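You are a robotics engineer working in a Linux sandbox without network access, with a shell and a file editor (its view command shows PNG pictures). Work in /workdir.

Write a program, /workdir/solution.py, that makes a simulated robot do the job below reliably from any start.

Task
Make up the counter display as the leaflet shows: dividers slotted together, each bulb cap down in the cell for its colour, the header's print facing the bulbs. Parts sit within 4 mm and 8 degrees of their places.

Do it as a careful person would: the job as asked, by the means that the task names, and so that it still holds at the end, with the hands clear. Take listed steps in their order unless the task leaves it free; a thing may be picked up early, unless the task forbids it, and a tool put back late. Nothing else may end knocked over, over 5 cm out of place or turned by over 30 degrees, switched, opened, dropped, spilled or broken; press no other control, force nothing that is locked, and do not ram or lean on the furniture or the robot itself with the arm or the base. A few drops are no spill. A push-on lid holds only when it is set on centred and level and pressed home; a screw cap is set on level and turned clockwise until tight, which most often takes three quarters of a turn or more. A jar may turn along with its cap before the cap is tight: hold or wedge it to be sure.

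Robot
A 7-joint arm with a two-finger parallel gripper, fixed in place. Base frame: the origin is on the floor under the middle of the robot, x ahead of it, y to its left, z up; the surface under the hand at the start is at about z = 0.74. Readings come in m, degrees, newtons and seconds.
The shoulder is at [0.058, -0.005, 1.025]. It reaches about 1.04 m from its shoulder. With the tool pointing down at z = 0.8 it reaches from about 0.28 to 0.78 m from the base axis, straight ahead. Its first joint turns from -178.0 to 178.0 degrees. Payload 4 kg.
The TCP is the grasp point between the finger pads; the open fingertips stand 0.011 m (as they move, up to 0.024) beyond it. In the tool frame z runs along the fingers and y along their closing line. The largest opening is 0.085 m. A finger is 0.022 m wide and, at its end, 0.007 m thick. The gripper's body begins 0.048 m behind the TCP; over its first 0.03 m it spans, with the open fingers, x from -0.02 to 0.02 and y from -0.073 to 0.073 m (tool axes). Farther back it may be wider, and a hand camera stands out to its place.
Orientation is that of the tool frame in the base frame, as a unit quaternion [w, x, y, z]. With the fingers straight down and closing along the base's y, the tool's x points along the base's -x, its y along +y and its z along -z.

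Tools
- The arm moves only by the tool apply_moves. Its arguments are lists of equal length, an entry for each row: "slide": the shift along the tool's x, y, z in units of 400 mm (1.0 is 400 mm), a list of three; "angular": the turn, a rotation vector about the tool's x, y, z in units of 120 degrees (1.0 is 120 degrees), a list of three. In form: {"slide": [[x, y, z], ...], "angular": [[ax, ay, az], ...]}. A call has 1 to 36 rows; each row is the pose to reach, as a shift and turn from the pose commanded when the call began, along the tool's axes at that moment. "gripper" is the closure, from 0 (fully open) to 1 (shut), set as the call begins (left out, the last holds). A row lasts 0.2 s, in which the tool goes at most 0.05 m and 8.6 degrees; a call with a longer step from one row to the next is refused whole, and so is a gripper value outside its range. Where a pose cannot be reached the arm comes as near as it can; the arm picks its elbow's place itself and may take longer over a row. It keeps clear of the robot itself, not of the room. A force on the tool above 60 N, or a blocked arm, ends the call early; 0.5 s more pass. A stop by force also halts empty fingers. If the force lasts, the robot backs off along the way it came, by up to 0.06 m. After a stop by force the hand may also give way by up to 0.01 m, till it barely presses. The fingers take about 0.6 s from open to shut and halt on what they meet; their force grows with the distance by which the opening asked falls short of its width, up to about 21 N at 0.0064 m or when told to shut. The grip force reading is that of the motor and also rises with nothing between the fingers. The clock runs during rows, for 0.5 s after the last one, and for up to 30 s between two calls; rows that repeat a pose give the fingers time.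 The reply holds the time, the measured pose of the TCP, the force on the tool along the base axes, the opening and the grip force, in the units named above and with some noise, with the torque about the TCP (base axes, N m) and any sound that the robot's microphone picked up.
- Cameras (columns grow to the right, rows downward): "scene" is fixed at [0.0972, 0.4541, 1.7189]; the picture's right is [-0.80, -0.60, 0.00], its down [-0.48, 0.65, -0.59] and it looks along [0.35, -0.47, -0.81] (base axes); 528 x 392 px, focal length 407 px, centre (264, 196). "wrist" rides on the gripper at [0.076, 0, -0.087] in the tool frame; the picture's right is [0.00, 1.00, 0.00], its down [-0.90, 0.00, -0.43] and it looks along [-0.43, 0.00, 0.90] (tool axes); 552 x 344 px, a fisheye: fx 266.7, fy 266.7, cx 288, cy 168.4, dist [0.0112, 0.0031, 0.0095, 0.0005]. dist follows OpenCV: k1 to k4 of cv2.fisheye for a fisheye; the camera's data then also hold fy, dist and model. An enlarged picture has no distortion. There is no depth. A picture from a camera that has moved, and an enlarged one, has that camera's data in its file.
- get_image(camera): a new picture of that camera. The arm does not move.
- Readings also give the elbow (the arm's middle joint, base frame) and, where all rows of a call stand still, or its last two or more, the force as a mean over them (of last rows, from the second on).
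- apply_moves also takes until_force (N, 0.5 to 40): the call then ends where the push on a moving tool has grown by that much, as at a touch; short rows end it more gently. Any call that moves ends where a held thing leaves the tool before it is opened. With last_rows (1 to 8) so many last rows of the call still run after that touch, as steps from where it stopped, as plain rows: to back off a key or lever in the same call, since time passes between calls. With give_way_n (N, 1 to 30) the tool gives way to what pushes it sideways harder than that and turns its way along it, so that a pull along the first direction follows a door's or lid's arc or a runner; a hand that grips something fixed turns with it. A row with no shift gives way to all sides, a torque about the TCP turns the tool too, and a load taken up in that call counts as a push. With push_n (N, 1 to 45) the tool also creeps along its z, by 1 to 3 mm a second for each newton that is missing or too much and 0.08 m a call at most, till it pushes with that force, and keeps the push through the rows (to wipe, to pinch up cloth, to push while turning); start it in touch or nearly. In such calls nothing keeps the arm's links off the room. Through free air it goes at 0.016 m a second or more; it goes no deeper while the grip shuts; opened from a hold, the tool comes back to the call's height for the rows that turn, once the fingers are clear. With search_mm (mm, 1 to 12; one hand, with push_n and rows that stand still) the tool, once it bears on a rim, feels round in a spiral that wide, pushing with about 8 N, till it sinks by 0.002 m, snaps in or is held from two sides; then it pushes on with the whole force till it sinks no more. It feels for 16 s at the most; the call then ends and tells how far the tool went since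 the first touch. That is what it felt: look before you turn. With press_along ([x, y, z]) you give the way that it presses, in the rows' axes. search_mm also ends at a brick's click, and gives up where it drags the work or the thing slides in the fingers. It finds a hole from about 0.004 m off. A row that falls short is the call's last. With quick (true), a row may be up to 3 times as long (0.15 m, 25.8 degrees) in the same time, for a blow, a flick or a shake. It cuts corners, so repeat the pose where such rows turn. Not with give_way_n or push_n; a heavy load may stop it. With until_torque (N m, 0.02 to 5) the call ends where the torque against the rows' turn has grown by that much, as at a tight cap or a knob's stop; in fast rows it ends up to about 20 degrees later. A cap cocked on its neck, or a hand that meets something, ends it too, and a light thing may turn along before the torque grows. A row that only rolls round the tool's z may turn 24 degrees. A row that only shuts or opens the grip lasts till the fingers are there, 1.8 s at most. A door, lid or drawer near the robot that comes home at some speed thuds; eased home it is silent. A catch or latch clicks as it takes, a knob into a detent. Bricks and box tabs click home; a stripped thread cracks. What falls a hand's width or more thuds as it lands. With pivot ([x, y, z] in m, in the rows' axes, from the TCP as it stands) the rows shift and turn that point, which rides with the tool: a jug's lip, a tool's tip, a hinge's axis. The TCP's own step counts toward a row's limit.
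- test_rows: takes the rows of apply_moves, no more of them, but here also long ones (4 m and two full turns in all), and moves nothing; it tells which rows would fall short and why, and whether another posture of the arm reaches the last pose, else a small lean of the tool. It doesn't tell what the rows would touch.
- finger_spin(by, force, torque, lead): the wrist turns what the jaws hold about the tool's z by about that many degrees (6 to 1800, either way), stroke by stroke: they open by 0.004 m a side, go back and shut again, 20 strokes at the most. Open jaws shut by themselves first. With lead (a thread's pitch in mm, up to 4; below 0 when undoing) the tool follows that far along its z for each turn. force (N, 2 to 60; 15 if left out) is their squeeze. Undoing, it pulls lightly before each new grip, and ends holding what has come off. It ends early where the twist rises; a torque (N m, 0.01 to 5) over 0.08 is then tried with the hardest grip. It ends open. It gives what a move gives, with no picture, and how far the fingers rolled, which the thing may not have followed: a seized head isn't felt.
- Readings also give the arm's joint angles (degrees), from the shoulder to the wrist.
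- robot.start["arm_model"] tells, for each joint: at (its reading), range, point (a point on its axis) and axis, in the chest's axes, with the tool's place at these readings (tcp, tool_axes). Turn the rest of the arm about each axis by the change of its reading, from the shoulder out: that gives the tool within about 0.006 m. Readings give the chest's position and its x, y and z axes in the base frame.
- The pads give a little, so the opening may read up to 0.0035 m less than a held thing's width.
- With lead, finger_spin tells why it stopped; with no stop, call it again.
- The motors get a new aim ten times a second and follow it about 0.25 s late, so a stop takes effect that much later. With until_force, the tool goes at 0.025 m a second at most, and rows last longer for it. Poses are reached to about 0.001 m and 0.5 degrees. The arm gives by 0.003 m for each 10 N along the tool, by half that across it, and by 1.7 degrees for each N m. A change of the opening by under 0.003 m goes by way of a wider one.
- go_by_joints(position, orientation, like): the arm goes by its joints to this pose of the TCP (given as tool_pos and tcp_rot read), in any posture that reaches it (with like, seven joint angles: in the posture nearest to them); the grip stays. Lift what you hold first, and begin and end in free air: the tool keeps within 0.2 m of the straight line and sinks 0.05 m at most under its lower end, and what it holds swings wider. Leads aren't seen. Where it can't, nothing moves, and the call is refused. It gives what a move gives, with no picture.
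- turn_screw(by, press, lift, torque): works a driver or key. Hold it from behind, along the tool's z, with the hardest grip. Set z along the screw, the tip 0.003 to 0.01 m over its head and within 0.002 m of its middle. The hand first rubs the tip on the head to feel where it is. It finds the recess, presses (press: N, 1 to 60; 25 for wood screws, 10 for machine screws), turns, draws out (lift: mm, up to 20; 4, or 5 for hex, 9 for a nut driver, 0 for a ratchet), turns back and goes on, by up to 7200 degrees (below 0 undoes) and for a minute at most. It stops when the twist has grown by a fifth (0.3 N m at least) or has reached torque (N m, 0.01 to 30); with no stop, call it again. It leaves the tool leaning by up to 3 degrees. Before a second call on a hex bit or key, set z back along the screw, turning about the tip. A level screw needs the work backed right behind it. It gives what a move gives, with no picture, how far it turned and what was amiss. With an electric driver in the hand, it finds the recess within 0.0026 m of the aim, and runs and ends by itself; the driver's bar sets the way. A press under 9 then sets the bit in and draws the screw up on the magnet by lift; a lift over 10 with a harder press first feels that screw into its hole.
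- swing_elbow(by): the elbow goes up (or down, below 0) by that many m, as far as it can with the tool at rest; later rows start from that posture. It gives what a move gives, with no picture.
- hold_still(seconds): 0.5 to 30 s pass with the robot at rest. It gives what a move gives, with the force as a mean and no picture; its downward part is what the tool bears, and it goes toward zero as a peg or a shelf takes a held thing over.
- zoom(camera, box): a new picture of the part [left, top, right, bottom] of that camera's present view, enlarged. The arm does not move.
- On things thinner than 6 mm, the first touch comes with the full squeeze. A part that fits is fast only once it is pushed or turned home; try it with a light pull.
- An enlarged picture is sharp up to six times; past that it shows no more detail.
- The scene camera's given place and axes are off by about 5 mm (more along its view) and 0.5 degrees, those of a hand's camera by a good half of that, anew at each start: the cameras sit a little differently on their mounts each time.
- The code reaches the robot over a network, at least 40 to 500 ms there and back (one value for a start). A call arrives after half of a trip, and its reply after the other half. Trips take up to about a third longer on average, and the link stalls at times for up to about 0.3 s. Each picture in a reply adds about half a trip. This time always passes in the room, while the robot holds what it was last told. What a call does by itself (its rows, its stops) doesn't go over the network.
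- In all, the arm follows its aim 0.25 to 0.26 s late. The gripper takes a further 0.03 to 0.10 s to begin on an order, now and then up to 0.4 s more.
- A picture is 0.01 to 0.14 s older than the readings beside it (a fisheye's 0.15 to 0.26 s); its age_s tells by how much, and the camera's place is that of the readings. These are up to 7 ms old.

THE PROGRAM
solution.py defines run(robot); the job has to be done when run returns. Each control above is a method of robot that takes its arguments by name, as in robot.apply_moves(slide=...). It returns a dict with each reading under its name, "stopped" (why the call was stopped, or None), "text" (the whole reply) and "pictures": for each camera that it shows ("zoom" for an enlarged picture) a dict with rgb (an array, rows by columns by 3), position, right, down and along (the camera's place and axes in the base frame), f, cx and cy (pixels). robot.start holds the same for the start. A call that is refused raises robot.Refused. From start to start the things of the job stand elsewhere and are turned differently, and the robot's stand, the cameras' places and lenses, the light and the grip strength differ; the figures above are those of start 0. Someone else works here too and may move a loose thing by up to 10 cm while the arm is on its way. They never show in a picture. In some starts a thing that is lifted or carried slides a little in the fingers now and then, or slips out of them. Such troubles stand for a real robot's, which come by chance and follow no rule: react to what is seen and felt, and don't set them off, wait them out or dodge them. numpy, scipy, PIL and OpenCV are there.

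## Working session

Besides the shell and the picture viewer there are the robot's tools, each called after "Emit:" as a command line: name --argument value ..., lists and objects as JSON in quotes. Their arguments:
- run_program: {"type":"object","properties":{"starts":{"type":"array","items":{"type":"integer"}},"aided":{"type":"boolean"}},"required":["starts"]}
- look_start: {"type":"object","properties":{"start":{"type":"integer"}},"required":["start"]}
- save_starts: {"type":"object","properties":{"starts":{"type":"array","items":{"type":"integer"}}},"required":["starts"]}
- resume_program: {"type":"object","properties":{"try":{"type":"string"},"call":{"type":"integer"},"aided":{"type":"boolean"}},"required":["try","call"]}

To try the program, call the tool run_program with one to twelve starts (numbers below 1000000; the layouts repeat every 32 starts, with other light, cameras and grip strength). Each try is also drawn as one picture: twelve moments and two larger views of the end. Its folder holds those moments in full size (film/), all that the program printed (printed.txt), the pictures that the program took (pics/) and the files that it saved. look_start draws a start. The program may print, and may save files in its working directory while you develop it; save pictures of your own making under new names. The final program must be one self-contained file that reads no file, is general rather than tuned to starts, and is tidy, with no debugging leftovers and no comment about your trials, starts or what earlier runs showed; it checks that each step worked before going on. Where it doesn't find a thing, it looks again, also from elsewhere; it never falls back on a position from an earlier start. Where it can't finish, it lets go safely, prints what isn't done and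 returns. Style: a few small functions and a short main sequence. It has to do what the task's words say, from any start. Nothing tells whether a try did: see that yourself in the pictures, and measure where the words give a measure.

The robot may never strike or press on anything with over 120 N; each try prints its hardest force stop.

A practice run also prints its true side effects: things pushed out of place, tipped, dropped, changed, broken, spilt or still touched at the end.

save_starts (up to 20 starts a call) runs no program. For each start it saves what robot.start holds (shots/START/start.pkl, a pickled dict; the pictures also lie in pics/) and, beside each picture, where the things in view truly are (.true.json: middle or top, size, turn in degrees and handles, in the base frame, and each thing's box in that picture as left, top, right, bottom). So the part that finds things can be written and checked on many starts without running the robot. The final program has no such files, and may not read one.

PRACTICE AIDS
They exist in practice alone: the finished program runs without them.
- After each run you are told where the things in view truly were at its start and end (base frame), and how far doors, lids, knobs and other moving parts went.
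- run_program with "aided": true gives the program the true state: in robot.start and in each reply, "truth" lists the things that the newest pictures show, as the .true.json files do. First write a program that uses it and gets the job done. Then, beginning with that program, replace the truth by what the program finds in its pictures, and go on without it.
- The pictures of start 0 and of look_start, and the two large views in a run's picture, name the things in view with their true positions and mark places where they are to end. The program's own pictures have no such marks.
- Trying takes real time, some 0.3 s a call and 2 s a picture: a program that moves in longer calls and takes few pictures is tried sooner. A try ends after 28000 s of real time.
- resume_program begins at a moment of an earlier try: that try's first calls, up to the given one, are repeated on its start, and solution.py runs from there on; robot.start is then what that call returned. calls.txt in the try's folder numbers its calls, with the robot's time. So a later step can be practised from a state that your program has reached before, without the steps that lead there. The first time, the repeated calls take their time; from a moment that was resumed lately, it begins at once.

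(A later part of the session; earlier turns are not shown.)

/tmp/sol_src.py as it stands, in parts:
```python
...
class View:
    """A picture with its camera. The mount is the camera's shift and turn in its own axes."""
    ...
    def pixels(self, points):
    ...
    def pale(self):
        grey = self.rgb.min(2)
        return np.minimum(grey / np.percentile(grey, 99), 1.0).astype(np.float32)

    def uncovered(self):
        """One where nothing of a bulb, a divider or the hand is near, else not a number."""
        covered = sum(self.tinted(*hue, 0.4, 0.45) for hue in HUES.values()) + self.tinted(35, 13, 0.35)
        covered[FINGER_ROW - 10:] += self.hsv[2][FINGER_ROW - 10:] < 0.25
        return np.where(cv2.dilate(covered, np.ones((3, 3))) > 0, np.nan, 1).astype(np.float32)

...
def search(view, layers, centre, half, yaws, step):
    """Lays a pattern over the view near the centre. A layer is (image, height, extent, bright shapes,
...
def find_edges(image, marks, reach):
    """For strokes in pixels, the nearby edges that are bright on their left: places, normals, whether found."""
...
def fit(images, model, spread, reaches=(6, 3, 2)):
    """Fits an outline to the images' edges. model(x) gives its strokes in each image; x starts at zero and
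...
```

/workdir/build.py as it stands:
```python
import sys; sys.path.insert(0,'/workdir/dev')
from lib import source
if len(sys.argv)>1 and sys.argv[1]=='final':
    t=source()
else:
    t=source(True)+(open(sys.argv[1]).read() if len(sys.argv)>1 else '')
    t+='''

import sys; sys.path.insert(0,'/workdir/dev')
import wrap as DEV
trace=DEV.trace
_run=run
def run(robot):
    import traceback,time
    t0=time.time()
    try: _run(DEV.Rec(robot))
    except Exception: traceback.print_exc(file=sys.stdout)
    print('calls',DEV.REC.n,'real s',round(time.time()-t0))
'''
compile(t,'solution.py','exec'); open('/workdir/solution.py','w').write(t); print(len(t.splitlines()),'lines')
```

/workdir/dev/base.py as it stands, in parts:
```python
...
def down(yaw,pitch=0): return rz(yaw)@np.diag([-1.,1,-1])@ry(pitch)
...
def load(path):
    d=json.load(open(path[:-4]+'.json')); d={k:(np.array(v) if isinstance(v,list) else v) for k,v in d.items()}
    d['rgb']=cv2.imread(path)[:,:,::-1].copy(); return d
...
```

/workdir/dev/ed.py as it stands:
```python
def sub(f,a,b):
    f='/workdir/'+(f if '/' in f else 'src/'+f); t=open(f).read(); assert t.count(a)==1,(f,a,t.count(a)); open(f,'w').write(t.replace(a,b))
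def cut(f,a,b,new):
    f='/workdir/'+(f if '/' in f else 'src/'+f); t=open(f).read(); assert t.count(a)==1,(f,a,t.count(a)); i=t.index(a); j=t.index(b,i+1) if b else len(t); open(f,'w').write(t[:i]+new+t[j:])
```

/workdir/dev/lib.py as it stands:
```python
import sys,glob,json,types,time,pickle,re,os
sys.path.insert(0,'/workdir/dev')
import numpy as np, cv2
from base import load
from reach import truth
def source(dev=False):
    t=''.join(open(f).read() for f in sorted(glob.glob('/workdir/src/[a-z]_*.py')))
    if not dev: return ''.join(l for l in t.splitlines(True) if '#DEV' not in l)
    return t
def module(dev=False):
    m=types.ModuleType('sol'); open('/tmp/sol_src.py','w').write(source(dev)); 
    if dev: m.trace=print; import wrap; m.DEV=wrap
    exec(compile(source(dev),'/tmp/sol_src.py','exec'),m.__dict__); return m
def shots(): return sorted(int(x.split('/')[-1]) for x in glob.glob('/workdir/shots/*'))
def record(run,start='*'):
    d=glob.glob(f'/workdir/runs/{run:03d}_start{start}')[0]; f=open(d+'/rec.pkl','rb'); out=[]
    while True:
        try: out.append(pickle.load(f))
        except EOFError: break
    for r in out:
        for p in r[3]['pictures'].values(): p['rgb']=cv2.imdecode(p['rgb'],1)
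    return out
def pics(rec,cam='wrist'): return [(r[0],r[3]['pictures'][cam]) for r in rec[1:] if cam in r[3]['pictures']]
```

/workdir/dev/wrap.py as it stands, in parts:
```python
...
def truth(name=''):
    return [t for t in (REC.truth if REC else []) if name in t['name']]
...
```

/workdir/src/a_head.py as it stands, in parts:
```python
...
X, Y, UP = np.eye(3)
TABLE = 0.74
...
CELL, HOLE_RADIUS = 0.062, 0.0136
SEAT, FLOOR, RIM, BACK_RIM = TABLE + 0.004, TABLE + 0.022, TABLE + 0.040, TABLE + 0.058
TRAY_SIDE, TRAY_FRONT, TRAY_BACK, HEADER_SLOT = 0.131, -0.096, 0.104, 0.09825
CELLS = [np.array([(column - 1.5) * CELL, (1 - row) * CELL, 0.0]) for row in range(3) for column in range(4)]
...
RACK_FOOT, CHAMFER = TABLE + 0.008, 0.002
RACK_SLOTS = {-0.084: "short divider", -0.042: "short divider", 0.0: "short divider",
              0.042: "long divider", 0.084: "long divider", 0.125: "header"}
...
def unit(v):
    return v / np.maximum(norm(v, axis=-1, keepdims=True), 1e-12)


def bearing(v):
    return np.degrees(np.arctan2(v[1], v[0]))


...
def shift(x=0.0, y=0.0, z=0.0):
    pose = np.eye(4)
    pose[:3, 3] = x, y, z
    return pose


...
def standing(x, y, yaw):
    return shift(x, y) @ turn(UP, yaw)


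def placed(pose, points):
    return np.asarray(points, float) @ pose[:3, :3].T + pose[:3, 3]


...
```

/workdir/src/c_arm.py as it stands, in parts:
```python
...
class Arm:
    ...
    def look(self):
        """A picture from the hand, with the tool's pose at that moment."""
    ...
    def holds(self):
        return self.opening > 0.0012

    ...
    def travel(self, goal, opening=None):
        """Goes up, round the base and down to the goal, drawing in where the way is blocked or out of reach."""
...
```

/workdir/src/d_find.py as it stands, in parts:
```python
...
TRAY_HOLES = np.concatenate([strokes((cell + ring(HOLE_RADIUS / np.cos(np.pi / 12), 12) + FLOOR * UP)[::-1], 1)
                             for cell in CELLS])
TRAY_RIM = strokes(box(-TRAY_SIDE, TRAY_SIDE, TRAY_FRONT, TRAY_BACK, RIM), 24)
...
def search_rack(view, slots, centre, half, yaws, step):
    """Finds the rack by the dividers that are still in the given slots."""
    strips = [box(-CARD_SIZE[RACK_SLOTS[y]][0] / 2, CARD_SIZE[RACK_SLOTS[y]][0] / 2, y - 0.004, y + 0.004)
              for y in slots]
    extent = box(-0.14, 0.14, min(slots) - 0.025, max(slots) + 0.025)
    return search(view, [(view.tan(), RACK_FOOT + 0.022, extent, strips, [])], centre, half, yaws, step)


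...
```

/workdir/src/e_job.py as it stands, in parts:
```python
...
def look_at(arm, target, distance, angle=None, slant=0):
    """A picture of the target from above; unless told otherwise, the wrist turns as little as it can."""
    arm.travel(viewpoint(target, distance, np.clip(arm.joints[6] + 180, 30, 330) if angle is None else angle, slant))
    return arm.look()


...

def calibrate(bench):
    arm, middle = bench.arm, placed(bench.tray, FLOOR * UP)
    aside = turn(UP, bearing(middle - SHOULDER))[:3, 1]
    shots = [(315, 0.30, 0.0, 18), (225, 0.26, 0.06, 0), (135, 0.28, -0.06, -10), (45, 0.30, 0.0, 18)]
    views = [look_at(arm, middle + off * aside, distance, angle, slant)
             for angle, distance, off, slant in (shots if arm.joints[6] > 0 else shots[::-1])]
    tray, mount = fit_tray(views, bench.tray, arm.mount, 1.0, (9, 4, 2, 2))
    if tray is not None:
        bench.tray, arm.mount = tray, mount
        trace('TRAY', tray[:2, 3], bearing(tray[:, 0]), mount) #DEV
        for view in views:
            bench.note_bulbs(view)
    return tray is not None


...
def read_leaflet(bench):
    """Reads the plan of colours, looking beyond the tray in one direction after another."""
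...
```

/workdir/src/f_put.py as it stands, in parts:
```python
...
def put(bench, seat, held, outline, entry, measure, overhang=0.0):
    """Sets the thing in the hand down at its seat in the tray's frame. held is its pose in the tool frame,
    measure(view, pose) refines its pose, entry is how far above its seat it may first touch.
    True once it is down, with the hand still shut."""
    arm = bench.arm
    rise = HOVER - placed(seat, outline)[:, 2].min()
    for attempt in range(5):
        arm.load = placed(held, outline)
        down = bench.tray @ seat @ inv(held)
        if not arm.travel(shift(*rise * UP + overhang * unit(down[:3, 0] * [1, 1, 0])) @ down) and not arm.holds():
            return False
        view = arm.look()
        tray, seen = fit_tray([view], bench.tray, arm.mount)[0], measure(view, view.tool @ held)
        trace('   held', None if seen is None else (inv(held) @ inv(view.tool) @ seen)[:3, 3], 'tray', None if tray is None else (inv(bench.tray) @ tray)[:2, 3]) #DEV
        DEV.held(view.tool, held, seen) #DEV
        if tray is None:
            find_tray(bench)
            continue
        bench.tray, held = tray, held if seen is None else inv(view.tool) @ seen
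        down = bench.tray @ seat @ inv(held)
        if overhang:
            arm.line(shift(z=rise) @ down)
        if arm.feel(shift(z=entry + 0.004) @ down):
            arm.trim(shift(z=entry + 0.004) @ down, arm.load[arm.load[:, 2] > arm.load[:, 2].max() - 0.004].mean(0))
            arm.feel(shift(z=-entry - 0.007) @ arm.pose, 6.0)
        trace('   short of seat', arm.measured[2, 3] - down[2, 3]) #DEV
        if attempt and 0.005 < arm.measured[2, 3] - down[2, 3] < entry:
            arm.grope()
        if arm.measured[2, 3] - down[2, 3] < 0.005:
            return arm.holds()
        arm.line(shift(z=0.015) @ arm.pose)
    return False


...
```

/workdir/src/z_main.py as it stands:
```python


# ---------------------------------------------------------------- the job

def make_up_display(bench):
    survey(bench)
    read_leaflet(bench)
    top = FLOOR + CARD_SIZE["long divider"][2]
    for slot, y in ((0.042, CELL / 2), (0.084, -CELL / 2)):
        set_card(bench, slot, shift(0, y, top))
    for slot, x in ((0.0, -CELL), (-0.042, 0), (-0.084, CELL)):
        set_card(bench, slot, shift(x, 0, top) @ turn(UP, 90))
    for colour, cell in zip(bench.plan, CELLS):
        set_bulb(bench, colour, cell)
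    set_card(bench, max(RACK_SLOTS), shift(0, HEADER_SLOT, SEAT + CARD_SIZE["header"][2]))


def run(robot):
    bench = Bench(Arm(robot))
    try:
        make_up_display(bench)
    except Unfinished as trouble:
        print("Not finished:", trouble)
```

```bash
cd /workdir; cat > lg.sh <<'E'
#!/bin/bash
# lg.sh run from to : compact log between call numbers
f=runs/$1/log.txt
awk -v a=${2:-0} -v b=${3:-9999} '/^  #/{n=substr($1,2)+0} n>=a&&n<=b' $f | sed -e 's/ j=\[[^]]*\]//' -e 's/apply_moves/mv/' -e "s/get_image {'camera': 'wrist'}.*/img/" -e 's/ T=\[[^]]*\]//' -e "s/'//g" -e 's/until_force/uf/' -e 's/the force on the tool changed by as much as was asked/force/' -e 's/; the commanded pose is now the measured one//' -e 's/np.float64//g' | cut -c1-${4:-200}
E
chmod +x lg.sh; echo == 0; grep -E "TRUE (bulb|held bulb)|short of|pairs|globe|GRIP" runs/014_start0/log.txt | sed -n '11,200p' | cut -c1-170; ./lg.sh 014_start0 232; echo == 3; ./lg.sh 014_start3 11 32; echo == 5; ./lg.sh 014_start5 11; echo == 4; ./lg.sh 014_start4 124
```

```text
== 0
   short of seat -0.00021259068456802588
GRIP (105, 0, 225) 1.8911422829745272
   pairs [array([ 0.3, -0.1]), array([-0.8, -0.1]), array([7.9, 0.1])]
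   TRUE bulb err mm fit [ 0.2 -0.1  0. ] high [ 0.3 -0.4  0. ] found 0.94 tilt 0
   globe 0.6458333333333334 ray at own height, tool axes [-0.8132 -0.0668  0.0033] free [-2.023  -0.0386  1.7295]
   TRUE held bulb moved in hand mm (tool axes) [ 0.1 -0.3 -0.2] left after look [ 0.1 -0.3 -0.2] tilt 1
   short of seat 0.009837076102128028
   globe 0.6666666666666666 ray at own height, tool axes [-0.6672  0.0525 -0.0003] free [-1.8478  0.0632  1.6687]
   TRUE held bulb moved in hand mm (tool axes) [ 0.1 -0.5 -0.3] left after look [ 0.1 -0.5 -0.3] tilt 0
   short of seat -0.0003469545150547315
GRIP (135, 0, 225) 2.1109746971295675
   pairs [array([ 1.4, -0. ]), array([0.3, 0. ]), array([ 9.3, -0.4])]
   TRUE bulb err mm fit [0.7 0.3 0. ] high [0.8 0.1 0. ] found 1.0 tilt 0
   globe 0.7291666666666666 ray at own height, tool axes [ 0.3528 -1.0519  0.0054] free [-0.7512 -1.0251  1.5916]
   TRUE held bulb moved in hand mm (tool axes) [ 0.3 -1.5 -0.5] left after look [ 0.3 -1.5 -0.5] tilt 0
   short of seat 0.010957634767775004
   globe 0.6458333333333334 ray at own height, tool axes [ 0.3816 -1.1299 -0.0029] free [-0.7591 -1.1036  1.6297]
   TRUE held bulb moved in hand mm (tool axes) [ 0.6 -1.4  0.3] left after look [ 0.6 -1.4  0.3] tilt 0
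   short of seat 0.009106590909224277
GRIP (120, 0, 225) 0.12664468410933694
   pairs [array([ 0. , -0.1]), array([-1.1, -0. ]), array([ 7.4, -0.5])]
   TRUE bulb err mm fit [0.1 0.6 0. ] high [0.2 0.6 0. ] found 1.0 tilt 0
   globe 0.6458333333333334 ray at own height, tool axes [0.054  0.5301 0.0005] free [-1.9102  0.5667  2.8298]
   TRUE held bulb moved in hand mm (tool axes) [ 0.2  0.1 -0.6] left after look [ 0.2  0.1 -0.6] tilt 0
   short of seat 0.0003198468693829115
GRIP (105, 0, 225) 0.0383618021263004
   pairs [array([ 1.2, -0. ]), array([0.1, 0. ]), array([ 8.6, -0.6])]
   TRUE bulb err mm fit [0.4 0.1 0. ] high [ 0.4 -0.   0. ] found 1.0 tilt 0
   globe 0.7708333333333334 ray at own height, tool axes [ 0.1336 -0.1523  0.0015] free [-1.3685 -0.1273  2.1136]
   TRUE held bulb moved in hand mm (tool axes) [ 0.2 -0.4  0.2] left after look [ 0.2 -0.4  0.2] tilt 0
   short of seat 0.010207399899913261
   globe 0.7708333333333334 ray at own height, tool axes [ 0.0527 -0.0925  0.0002] free [-1.4575 -0.0686  2.1316]
   TRUE held bulb moved in hand mm (tool axes) [-0.2 -0.6 -0.3] left after look [-0.2 -0.6 -0.3] tilt 0
   short of seat 0.01072280100895795
GRIP (90, 8, 225) 9.342316667419583
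   pairs [array([ 0.1, -0.4]), array([-0.5, -0.1]), array([ 4.4, -2.6])]
   TRUE bulb err mm fit [ 0.  -0.3  0. ] high [ 0.5 -0.4  0. ] found 1.0 tilt 0
   globe 0.75 ray at own height, tool axes [-0.4139 -0.5501 -0.0595] free [-2.1274 -0.5174  2.4   ]
   TRUE held bulb moved in hand mm (tool axes) [ 0.4 -1.  -0.6] left after look [ 0.4 -1.  -0.6] tilt 0
   short of seat 0.00018025137289567894
GRIP (75, 0, 225) 0.3275091730948304
   pairs [array([ 0. , -0.2]), array([-1. , -0.1]), array([ 7.2, -0.3])]
   TRUE bulb err mm fit [-0.3  0.5  0. ] high [-0.1  0.4  0. ] found 0.9 tilt 0
   globe 0.6458333333333334 ray at own height, tool axes [-0.8941  0.0102  0.0001] free [-2.3966  0.0321  2.1232]
   TRUE held bulb moved in hand mm (tool axes) [ 0.5 -0.9 -0. ] left after look [ 0.5 -0.9 -0. ] tilt 0
   globe 0.6458333333333334 ray at own height, tool axes [-0.9247 -0.0121  0.0029] free [-2.3179  0.0125  1.9911]
   TRUE held bulb moved in hand mm (tool axes) [ 0.1 -0.7 -0.3] left after look [ 0.1 -0.7 -0.3] tilt 0
   short of seat 3.557878774473888e-05
GRIP (105, 0, 225) 0.21172621927106833
   pairs [array([ 1.3, -0.2]), array([ 0.1, -0.1]), array([ 9.4, -0.8])]
   TRUE bulb err mm fit [-85.7 -40.   -4. ] high [-85.5 -40.1  -4. ] found 1.0 tilt 0
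   globe 0.625 ray at own height, tool axes [-0.0971  0.0754 -0.0002] free [-0.5726  0.0942  0.6715]
   short of seat -0.0001275353573312321
GRIP (120, 0, 225) 0.47265428842191093
   pairs [array([0.1, 0.1]), array([-1. ,  0.1]), array([7.6, 0.2])]
   TRUE bulb err mm fit [-40.7 117.5   4. ] high [-40.8 117.4   4. ] found 1.0 tilt 0
   globe 0.6458333333333334 ray at own height, tool axes [-0.2866  0.2275 -0.0021] free [-0.9615  0.2438  0.9694]
   short of seat 0.0002832196647689633
GRIP (90, 0, 225) 1.0517398883401232
   pairs [array([0.3, 0.1]), array([-0.8,  0. ]), array([7.9, 0.4])]
   TRUE bulb err mm fit [0.3 0.5 0. ] high [0.2 0.1 0. ] found 1.0 tilt 0
   globe 0.8541666666666666 ray at own height, tool axes [-0.3996 -0.3677 -0.0032] free [-0.7269 -0.3676  0.4668]
   TRUE held bulb moved in hand mm (tool axes) [ 0.  -1.1 -0.5] left after look [ 0.  -1.1 -0.5] tilt 1
   globe 0.8333333333333334 ray at own height, tool axes [-0.4039 -0.3538 -0.0026] free [-0.7288 -0.3448  0.4723]
   TRUE held bulb moved in hand mm (tool axes) [-0.1 -0.7 -0.4] left after look [-0.1 -0.7 -0.4] tilt 1
   globe 0.8333333333333334 ray at own height, tool axes [-0.4069 -0.337  -0.0028] free [-0.7678 -0.3303  0.4774]
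   TRUE held bulb moved in hand mm (tool axes) [ 0.1 -0.4  0.1] left after look [ 0.1 -0.4  0.1] tilt 1
   globe 0.8333333333333334 ray at own height, tool axes [-0.3595 -0.3525 -0.0025] free [-0.6514 -0.3597  0.4275]
   TRUE held bulb moved in hand mm (tool axes) [-0.2 -0.6 -0.9] left after look [-0.2 -0.6 -0.9] tilt 1
   globe 0.8333333333333334 ray at own height, tool axes [-0.3683 -0.3401 -0.0024] free [-0.6504 -0.3135  0.3964]
   TRUE held bulb moved in hand mm (tool axes) [ 0.4 -1.   0.3] left after look [ 0.4 -1.   0.3] tilt 1
  #232 img
   tray fit [ 0.0001  0.0003 -0.009 ] [(9, 17), (15, 15), (18, 18), (16, 16), (39, 46)]
  #233 mv {rows: 8} t=554.1 p=[0.482, 0.0912, 0.8923] F=[0.5, 0.4, 0.4] w=0.0447 g=21.4  
  #234 img
   tray fit [-0.0007 -0.0001 -0.0208] [(2, 21), (0, 0), (4, 4), (20, 20), (42, 45)]
   globe 0.8333333333333334 ray at own height, tool axes [-0.3595 -0.3525 -0.0025] free [-0.6514 -0.3597  0.4275]
   held [-0.  0.  0.] tray None
   TRUE held bulb moved in hand mm (tool axes) [-0.2 -0.6 -0.9] left after look [-0.2 -0.6 -0.9] tilt 1
  #235 mv {rows: 8} t=557.7 p=[0.5393, 0.0048, 1.0088] F=[0.1, 0.0, 0.8] w=0.0447 g=20.8  
  #236 img
   tray fit [-0.     -0.0001 -0.0132] [(6, 17), (15, 15), (18, 18), (16, 16), (38, 47)]
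  #237 mv {rows: 8} t=561.1 p=[0.4827, 0.0905, 0.8924] F=[0.7, -0.1, -0.7] w=0.0447 g=20.6  
  #238 img
   tray fit [-0.0006 -0.0001  0.0093] [(1, 21), (0, 0), (4, 4), (20, 20), (43, 44)]
   globe 0.8333333333333334 ray at own height, tool axes [-0.3683 -0.3401 -0.0024] free [-0.6504 -0.3135  0.3964]
   held [ 0.  0. -0.] tray None
   TRUE held bulb moved in hand mm (tool axes) [ 0.4 -1.   0.3] left after look [ 0.4 -1.   0.3] tilt 1
  #239 mv {rows: 8} t=564.6 p=[0.5392, 0.0053, 1.0087] F=[0.3, 0.5, -0.4] w=0.0447 g=21.1  
  #240 img
   tray fit [-0.0001 -0.0001  0.0084] [(5, 17), (15, 15), (18, 18), (16, 16), (38, 48)]
== 3
  #11 mv {rows: 8} t=32.3 p=[0.5447, -0.0476, 0.9968] F=[0.1, 0.9, -0.5] w=0.0854 g=0.1  
  #12 img
PLAN grybbgryybgr
GRIP ((0.05199999999999996), 180, 0, 0, 0) 4.55191262429969
  #13 mv {rows: 18} t=36.9 p=[0.5126, 0.179, 0.9819] F=[-0.4, -0.1, -0.1] w=0.0854 g=0.0  
  #14 mv {rows: 16} t=40.7 p=[0.4199, 0.326, 0.9527] F=[-1.0, 0.0, 0.1] w=0.0854 g=0.0  
  #15 img
   card fit [ 0.0001 -0.0011  0.7475] 51 68 [0 0 0 0 0 0 0 0 0 0 0 0] [0 0 0 0 0 0 0 0 0 0 0 0]
   rack 0.5581023
GRIP ((0.05199999999999996), 180, 0, 0, 0) 4.521274351043531
  #16 mv {gripper: 0.776, rows: 9} t=43.9 p=[0.4376, 0.4066, 0.8327] F=[0.2, 0.0, -0.9] w=0.0196 g=0.1  
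  #17 img
   card fit [0.     0.0001 0.3211] 22 30 [0 0 0 0 0 0 0 0 0 0 0 0] [1 1 1 1 1 1 0 0 0 0 0 0]
   TRUE card err mm [  6.6 -84.5   0. ] yaw -0.1 tilt 0
  #18 mv {uf: 4.0, rows: 10} t=46.6 p=[0.4391, 0.4072, 0.7862] F=[-0.4, 0.5, -0.6] w=0.0196 g=0.0  
  #19 mv {gripper: 1.0, rows: 1} t=47.6 p=[0.4392, 0.4074, 0.7866] F=[0.0, -0.8, 0.2] w=0.0024 g=22.8  
  #20 mv {rows: 7} t=49.6 p=[0.4393, 0.4075, 0.8178] F=[0.2, 0.4, -0.3] w=0.0024 g=22.7  
  #21 mv {rows: 20} t=54.2 p=[0.5034, 0.0639, 0.8663] F=[1.0, -0.2, 0.3] w=0.0024 g=22.6  
  #22 img
   tray fit [0.0001 0.0001 0.0181] [(1, 18), (24, 24), (14, 14), (2, 3), (92, 95)]
   card fit [-0.0006 -0.0003  0.2453] 12 20 [1 1 1 1 1 1 0 0 0 0 0 0] [1 1 1 1 1 1 0 0 0 0 0 0]
   held [-0.0006 -0.0003  0.    ] tray None
   TRUE held divider moved in hand mm (tool axes) [ 7.4  0.3 -0.6] left after look [ 7.9  0.1 -0.6] tilt 0
  #23 mv {rows: 8} t=56.7 p=[0.4389, 0.0439, 1.0077] F=[-0.4, 0.5, 0.4] w=0.0024 g=22.2  
  #24 img
   tray fit [-0.0001  0.0001  0.0097] [(19, 21), (11, 11), (24, 24), (16, 18), (141, 141)]
  #25 mv {rows: 8} t=59.2 p=[0.5009, 0.065, 0.8667] F=[0.2, -0.5, -0.5] w=0.0024 g=22.3  
  #26 img
   tray fit [ 0.0001 -0.0003 -0.0221] [(10, 19), (24, 24), (14, 14), (2, 2), (94, 97)]
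   card fit [ 0.0033 -0.      0.1057] 13 22 [1 1 1 1 1 1 0 0 0 0 0 0] [1 1 1 1 1 1 0 0 0 0 0 0]
   held [ 0.0033 -0.      0.    ] tray [ 0.0001 -0.0003]
   TRUE held divider moved in hand mm (tool axes) [ 7.2  0.5 -0.2] left after look [ 3.9  0.5 -0.2] tilt 0
  #27 mv {uf: 4.0, rows: 9} t=62.0 p=[0.4985, 0.0658, 0.8234] F=[-0.5, -0.5, 0.7] w=0.0024 g=22.1  
  #28 mv {rows: 2} t=62.9 p=[0.4984, 0.0657, 0.8233] F=[-0.1, 0.2, 0.1] w=0.0024 g=22.3  
  #29 mv {uf: 6.0, rows: 6} t=65.1 p=[0.4977, 0.0657, 0.8007] F=[-0.9, -0.2, 0.3] w=0.0024 g=22.3 stopped in row 6: force; the commanded pose now lies on the rows line, as far along as the tool got st
   short of seat -0.0004817259551935793
  #30 mv {gripper: 0.847, rows: 1} t=66.1 p=[0.4979, 0.0656, 0.8007] F=[-0.2, 0.0, 0.0] w=0.0128 g=0.1  
  #31 mv {rows: 5} t=67.7 p=[0.4986, 0.066, 0.8494] F=[-0.3, 0.0, 0.6] w=0.0128 g=0.0  
GRIP ((0.05199999999999996), 180, 0, 21, 0) 17.26268472494651
  #32 mv {rows: 19} t=73.0 p=[0.3866, 0.3441, 0.9539] F=[-0.3, -0.4, -0.6] w=0.0128 g=0.1  
== 5
  #11 mv {rows: 8} t=35.0 p=[0.5661, 0.0124, 0.9964] F=[-0.5, -0.5, 0.3] w=0.0853 g=0.1  
  #12 img
PLAN grybbgryybgr
GRIP ((-0.052000000000000005), 0, 0, 0, 0) 4.1621741313340355
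  #13 mv {rows: 18} t=40.2 p=[0.5842, 0.2031, 0.981] F=[0.7, 0.5, -0.4] w=0.0853 g=0.1  
  #14 mv {rows: 17} t=44.4 p=[0.5439, 0.3677, 0.9511] F=[-0.5, -0.2, -0.3] w=0.0853 g=0.0  
  #15 img
   card fit [ 0.0073 -0.0011 -1.3282] 51 68 [1 1 1 1 1 1 0 0 0 0 0 0] [0 0 0 0 0 0 0 0 0 0 0 0]
   rack 0.5438764
GRIP ((-0.052000000000000005), 0, 0, 0, 0) 4.16472728478798
  #16 mv {gripper: 0.776, rows: 9} t=48.0 p=[0.5354, 0.4487, 0.832] F=[0.2, -0.2, 0.1] w=0.0186 g=0.1  
  #17 img
   card fit [-0.0001 -0.0001  0.3272] 30 28 [0 0 0 0 0 0 1 1 1 1 1 1] [0 0 0 0 0 0 1 1 1 1 1 1]
   TRUE card err mm [ 0.6 -0.2  0. ] yaw 0.0 tilt 0
  #18 mv {uf: 4.0, rows: 9} t=51.0 p=[0.5356, 0.4498, 0.7874] F=[-0.4, 0.4, -0.3] w=0.0186 g=0.1  
  #19 mv {gripper: 1.0, rows: 1} t=52.1 p=[0.5354, 0.4499, 0.7874] F=[-0.5, -0.1, 0.8] w=0.0023 g=18.0  
  #20 mv {rows: 7} t=54.2 p=[0.535, 0.4504, 0.8177] F=[-0.6, 0.0, 0.0] w=0.0023 g=18.0  
  #21 mv {rows: 16} t=56.6 p=[0.5426, 0.3633, 0.9716] F=[1.6, -2.1, 0.4] w=0.0 g=18.1 stopped in row 8: the held thing left the tool stopped in row 8: the held thing left the tool; the commanded pose 
== 4
  #124 mv {rows: 7} t=284.3 p=[0.3455, 0.429, 0.8909] F=[0.4, -0.2, 0.8] w=0.0451 g=30.6  
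  #125 img
   tray fit [-0.0001  0.0005  0.0206] [(0, 10), (7, 7), (16, 17), (18, 20), (98, 103)]
   globe 1.0 ray at own height, tool axes [-0.8676 -0.3876  0.0009] free [-1.492  -0.4226  0.8895]
   held [0. 0. 0.] tray None
  #126 mv {rows: 7} t=287.5 p=[0.3322, 0.3736, 1.0102] F=[0.2, -0.3, -0.3] w=0.0451 g=30.3  
  #127 img
   tray fit [-0.0002 -0.0002  0.0096] [(19, 19), (17, 17), (16, 17), (17, 17), (132, 135)]
  #128 mv {rows: 7} t=290.6 p=[0.3445, 0.4307, 0.8929] F=[0.7, 0.6, -0.3] w=0.0451 g=30.9  
  #129 img
   tray fit [0.0001 0.0006 0.0077] [(0, 10), (6, 6), (16, 17), (18, 21), (99, 102)]
   globe 1.0 ray at own height, tool axes [-0.7751 -0.4068  0.0018] free [-1.2715 -0.435   0.6892]
   held [0. 0. 0.] tray None
  #130 mv {rows: 7} t=293.8 p=[0.33, 0.3711, 1.0086] F=[0.1, 0.6, -0.1] w=0.0451 g=30.9  
  #131 img
   tray fit [0.     0.0002 0.0353] [(19, 19), (17, 17), (17, 18), (16, 17), (132, 135)]
  #132 mv {rows: 7} t=297.0 p=[0.3451, 0.4305, 0.8903] F=[0.1, 1.2, -0.9] w=0.0451 g=31.2  
  #133 img
   tray fit [ 0.0001  0.0005 -0.0395] [(0, 10), (6, 6), (16, 18), (17, 21), (98, 103)]
   globe 1.0 ray at own height, tool axes [-0.7885 -0.3904 -0.001 ] free [-1.2709 -0.4011  0.6548]
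   held [0. 0. 0.] tray None
  #134 mv {rows: 7} t=300.2 p=[0.3295, 0.3719, 1.0092] F=[0.1, -0.4, -0.8] w=0.0451 g=31.1  
  #135 img
   tray fit [-0.      0.0001 -0.0157] [(19, 19), (17, 17), (17, 18), (16, 16), (131, 135)]
```

```bash
cd /workdir; cat > dev/t_b.py <<'E'
from lib import *
S=module(); globals().update({k:v for k,v in vars(S).items() if not k.startswith('__') and k!='truth'})
ims=[]
for s,n in ((4,125),(0,234),(3,22),(3,15)):
    ims.append(dict(pics(record(14,s)))[n]['rgb'])
cv2.imwrite('v/a.png',np.vstack([np.hstack(ims[:2]),np.hstack(ims[2:])])[...,::-1])
for s in shots():
    st=pickle.load(open(f'shots/{s}/start.pkl','rb')); v=View(st['pictures']['scene']); h=[t for t in truth(s) if 'header' in t['name']][0]
    T=standing(*h['centre'][:2],h['yaw'])@shift(0,-0.125)
    r=search_rack(v,list(RACK_SLOTS)[:-1],(0.35,0.15),0.7,np.arange(0,360,4),0.004)[0]
    d=inv(T)@r[1]; print(s,round(r[0],2),(d[:2,3]*1000).round(),round(bearing(d[:,0])),end=' | ')
E
python dev/t_b.py
```

```text
0 0.7 [-14.   6.] -1 | 1 0.58 [26. -8.] 2 | 2 0.67 [-20.  -8.] 0 | 3 0.48 [15.  4.] -179 | 4 0.6 [-3. -1.] 1 | 5 0.81 [5. 8.] -1 | 6 0.59 [13. -9.] 2 | 7 0.8 [ 4. -6.] 0 | 8 0.51 [23. 10.] -1 | 9 0.74 [  0. -10.] 2 | 10 0.74 [-5.  0.] -1 | 11 0.68 [  8. -10.] -1 | 12 0.74 [8. 4.] -2 | 13 0.72 [ 3. -0.] -2 | 14 0.77 [2. 9.] 0 | 15 0.51 [30. -4.] 179 | 16 0.73 [ -3. -14.] -2 | 17 0.76 [ 1. -3.] 0 | 18 0.72 [-19.   0.] 1 | 19 0.58 [-8.  1.] -1 | 20 0.72 [-13.  -3.] -1 | 21 0.68 [ 13. -17.] 1 | 22 0.73 [29. 10.] -1 | 23 0.75 [-3. 19.] 2 | 24 0.67 [ 6. -5.] -2 | 25 0.7 [15. -3.] 0 | 26 0.66 [-14.   2.] -1 | 27 0.74 [  7. -14.] 2 | 28 0.7 [13. -6.] -1 | 29 0.74 [-8. -7.] -1 | 30 0.57 [16.  6.] -3 | 31 0.52 [11.  4.] 0 | 33 0.43 [ -9. -34.] 2 | 34 0.8 [2. 3.] 0 | 56 0.7 [-12.   2.]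 -2 | 65 0.64 [-26.   3.] -2 | 
```

View /workdir/v/a.png

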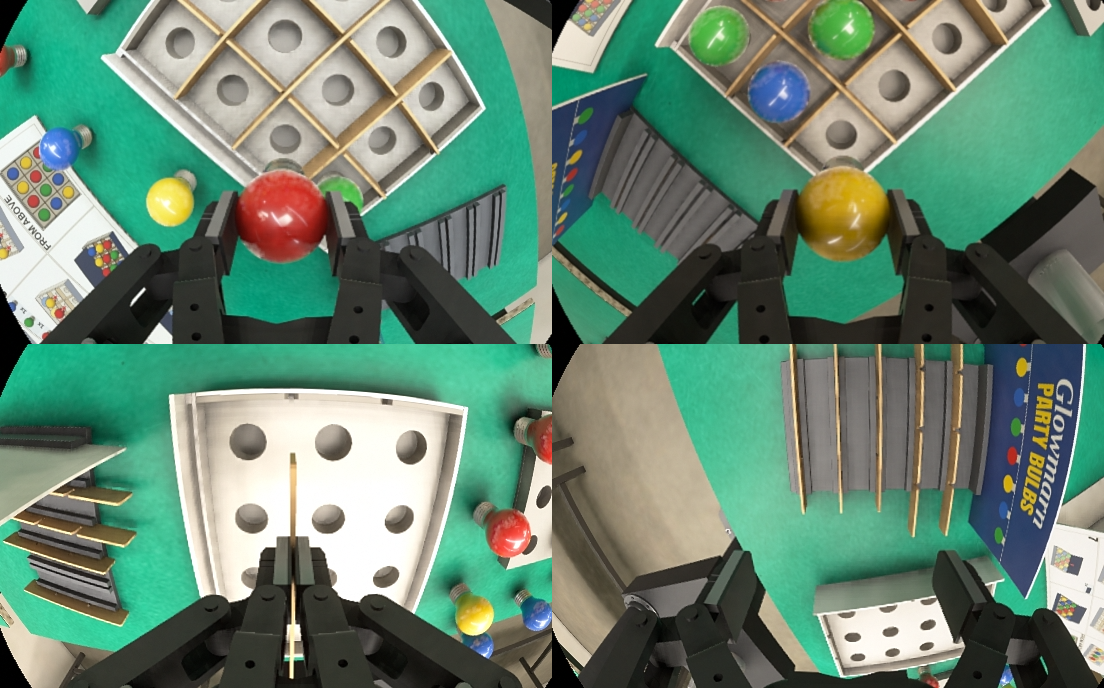

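View /workdir/runs/014_start5/film.png

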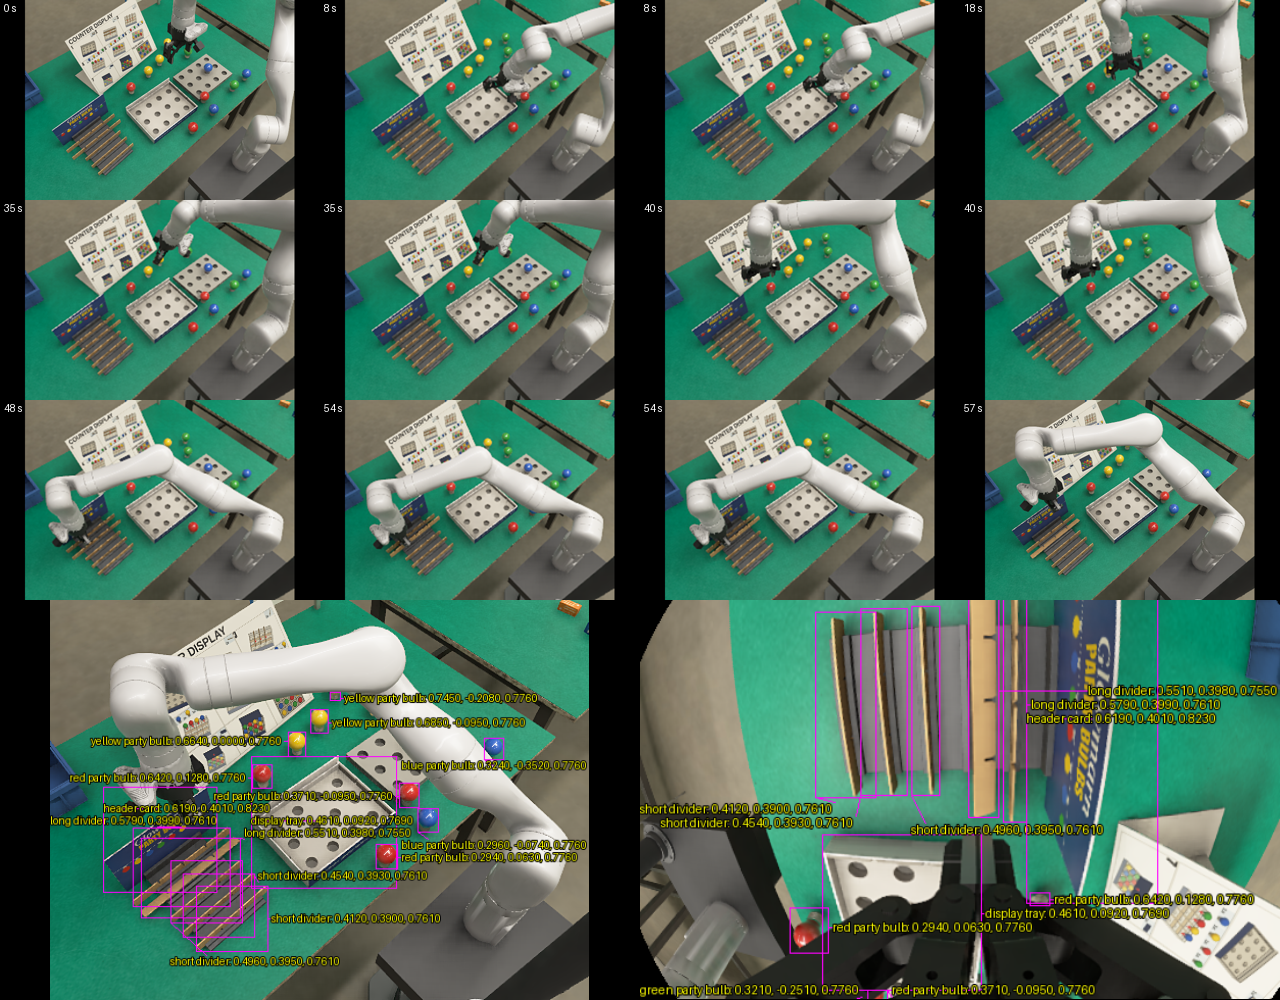

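```bash
cd /workdir; cat > dev/t_b.py <<'E'
from lib import *
np.set_printoptions(precision=2,suppress=True,linewidth=200)
S=module(); globals().update({k:v for k,v in vars(S).items() if not k.startswith('__') and k!='truth'})
import re
for s in (0,3,4):
    rec=record(14,s); P=dict(pics(rec)); log=open(f'runs/014_start{s}/log.txt').read()
    m=re.search(r'TRAY \[(.*?)\] (\S+) \[(.*?)\]',log); mount=np.array(m[3].split(),float); tray=standing(*map(float,m[1].split()),float(m[2]))
    ns=[int(x) for x in re.findall(r'#(\d+) get_image.*\n   tray fit',log)][1:]
    data=[]
    for n in ns[::1 if s==3 else 2]:
        v=View(P[n],mount); im=v.pale()*v.uncovered()
        x,f=fit([im],lambda x:[v.pixels(placed(tray@standing(*x),TRAY_HOLES))],np.array([.01,.01,5]),(6,3,2))
        T=tray@standing(*x); pl,nr,fo=find_edges(im,v.pixels(placed(T,TRAY_RIM)),4); 
        if f.sum()>60: data.append((v,T,pl,nr,fo))
    for side in range(4):
        sl=slice(24*side,24*side+24); out=np.array([[0,-1,0],[1,0,0],[0,1,0],[-1,0,0]][side])
        def res(x): return np.concatenate([(((v.pixels(placed(T,TRAY_RIM[sl,0]+(out*x[0]+UP*x[1])/1000))-pl[sl])*nr[sl]).sum(1))[fo[sl]] for v,T,pl,nr,fo in data])
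        r=least_squares(res,[0,0],loss='cauchy',f_scale=.5); print(s,'side',side,'out,up mm',r.x,'n',len(r.fun),'med',np.median(abs(r.fun)).round(2),'before',np.median(abs(res([0,0]))).round(2))
E
python dev/t_b.py
```

```text
0 side 0 out,up mm [0.85 0.62] n 131 med 0.13 before 0.98
0 side 1 out,up mm [0.25 0.15] n 142 med 0.16 before 0.3
0 side 2 out,up mm [-0.28  0.44] n 159 med 0.17 before 0.33
0 side 3 out,up mm [-0.22  0.43] n 124 med 0.19 before 0.21
3 side 0 out,up mm [0.79 0.59] n 75 med 0.09 before 0.94
3 side 1 out,up mm [-0.09  0.53] n 83 med 0.1 before 0.14
3 side 2 out,up mm [-0.28  0.59] n 76 med 0.09 before 0.1
3 side 3 out,up mm [0.06 0.41] n 40 med 0.08 before 0.15
4 side 0 out,up mm [0.82 0.66] n 207 med 0.1 before 0.79
4 side 1 out,up mm [-0.19  0.57] n 199 med 0.1 before 0.13
4 side 2 out,up mm [-0.14  0.23] n 233 med 0.07 before 0.08
4 side 3 out,up mm [-0.26  0.71] n 247 med 0.1 before 0.15
```

```bash
cd /workdir; cat > /tmp/e.py <<'E'
import sys; sys.path.insert(0,'/workdir/dev')
from ed import *
sub('a_head.py','0.131, -0.096, 0.104, 0.09825','0.131, -0.0968, 0.1038, 0.09825')
sub('a_head.py','TABLE + 0.040, TABLE + 0.058','TABLE + 0.0405, TABLE + 0.0585')
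sub('e_job.py','''def calibrate(bench):''','''def find_rack(bench):
    view = look_at(bench.arm, placed(bench.rack, RACK_FOOT * UP), 0.38)
    score, bench.rack = search_rack(view, bench.slots[:-1], bench.rack[:2, 3], 0.14, np.arange(0, 360, 2), 0.003)[0]
    trace('RACK', score, bench.rack[:2, 3], bearing(bench.rack[:, 0])) #DEV


def calibrate(bench):''')
sub('z_main.py','    read_leaflet(bench)\n','    read_leaflet(bench)\n    find_rack(bench)\n')
sub('f_put.py','if attempt and 0.005 <','if 0.005 <')
sub('f_put.py','''        if not arm.travel(shift(*rise * UP + overhang * unit(down[:3, 0] * [1, 1, 0])) @ down) and not arm.holds():
            return False
''','''        if not arm.travel(shift(*rise * UP + overhang * unit(down[:3, 0] * [1, 1, 0])) @ down) and not arm.holds():
            arm.look() #DEV
            return False
''')
E
python /tmp/e.py; python build.py
```

```text
970 lines
```

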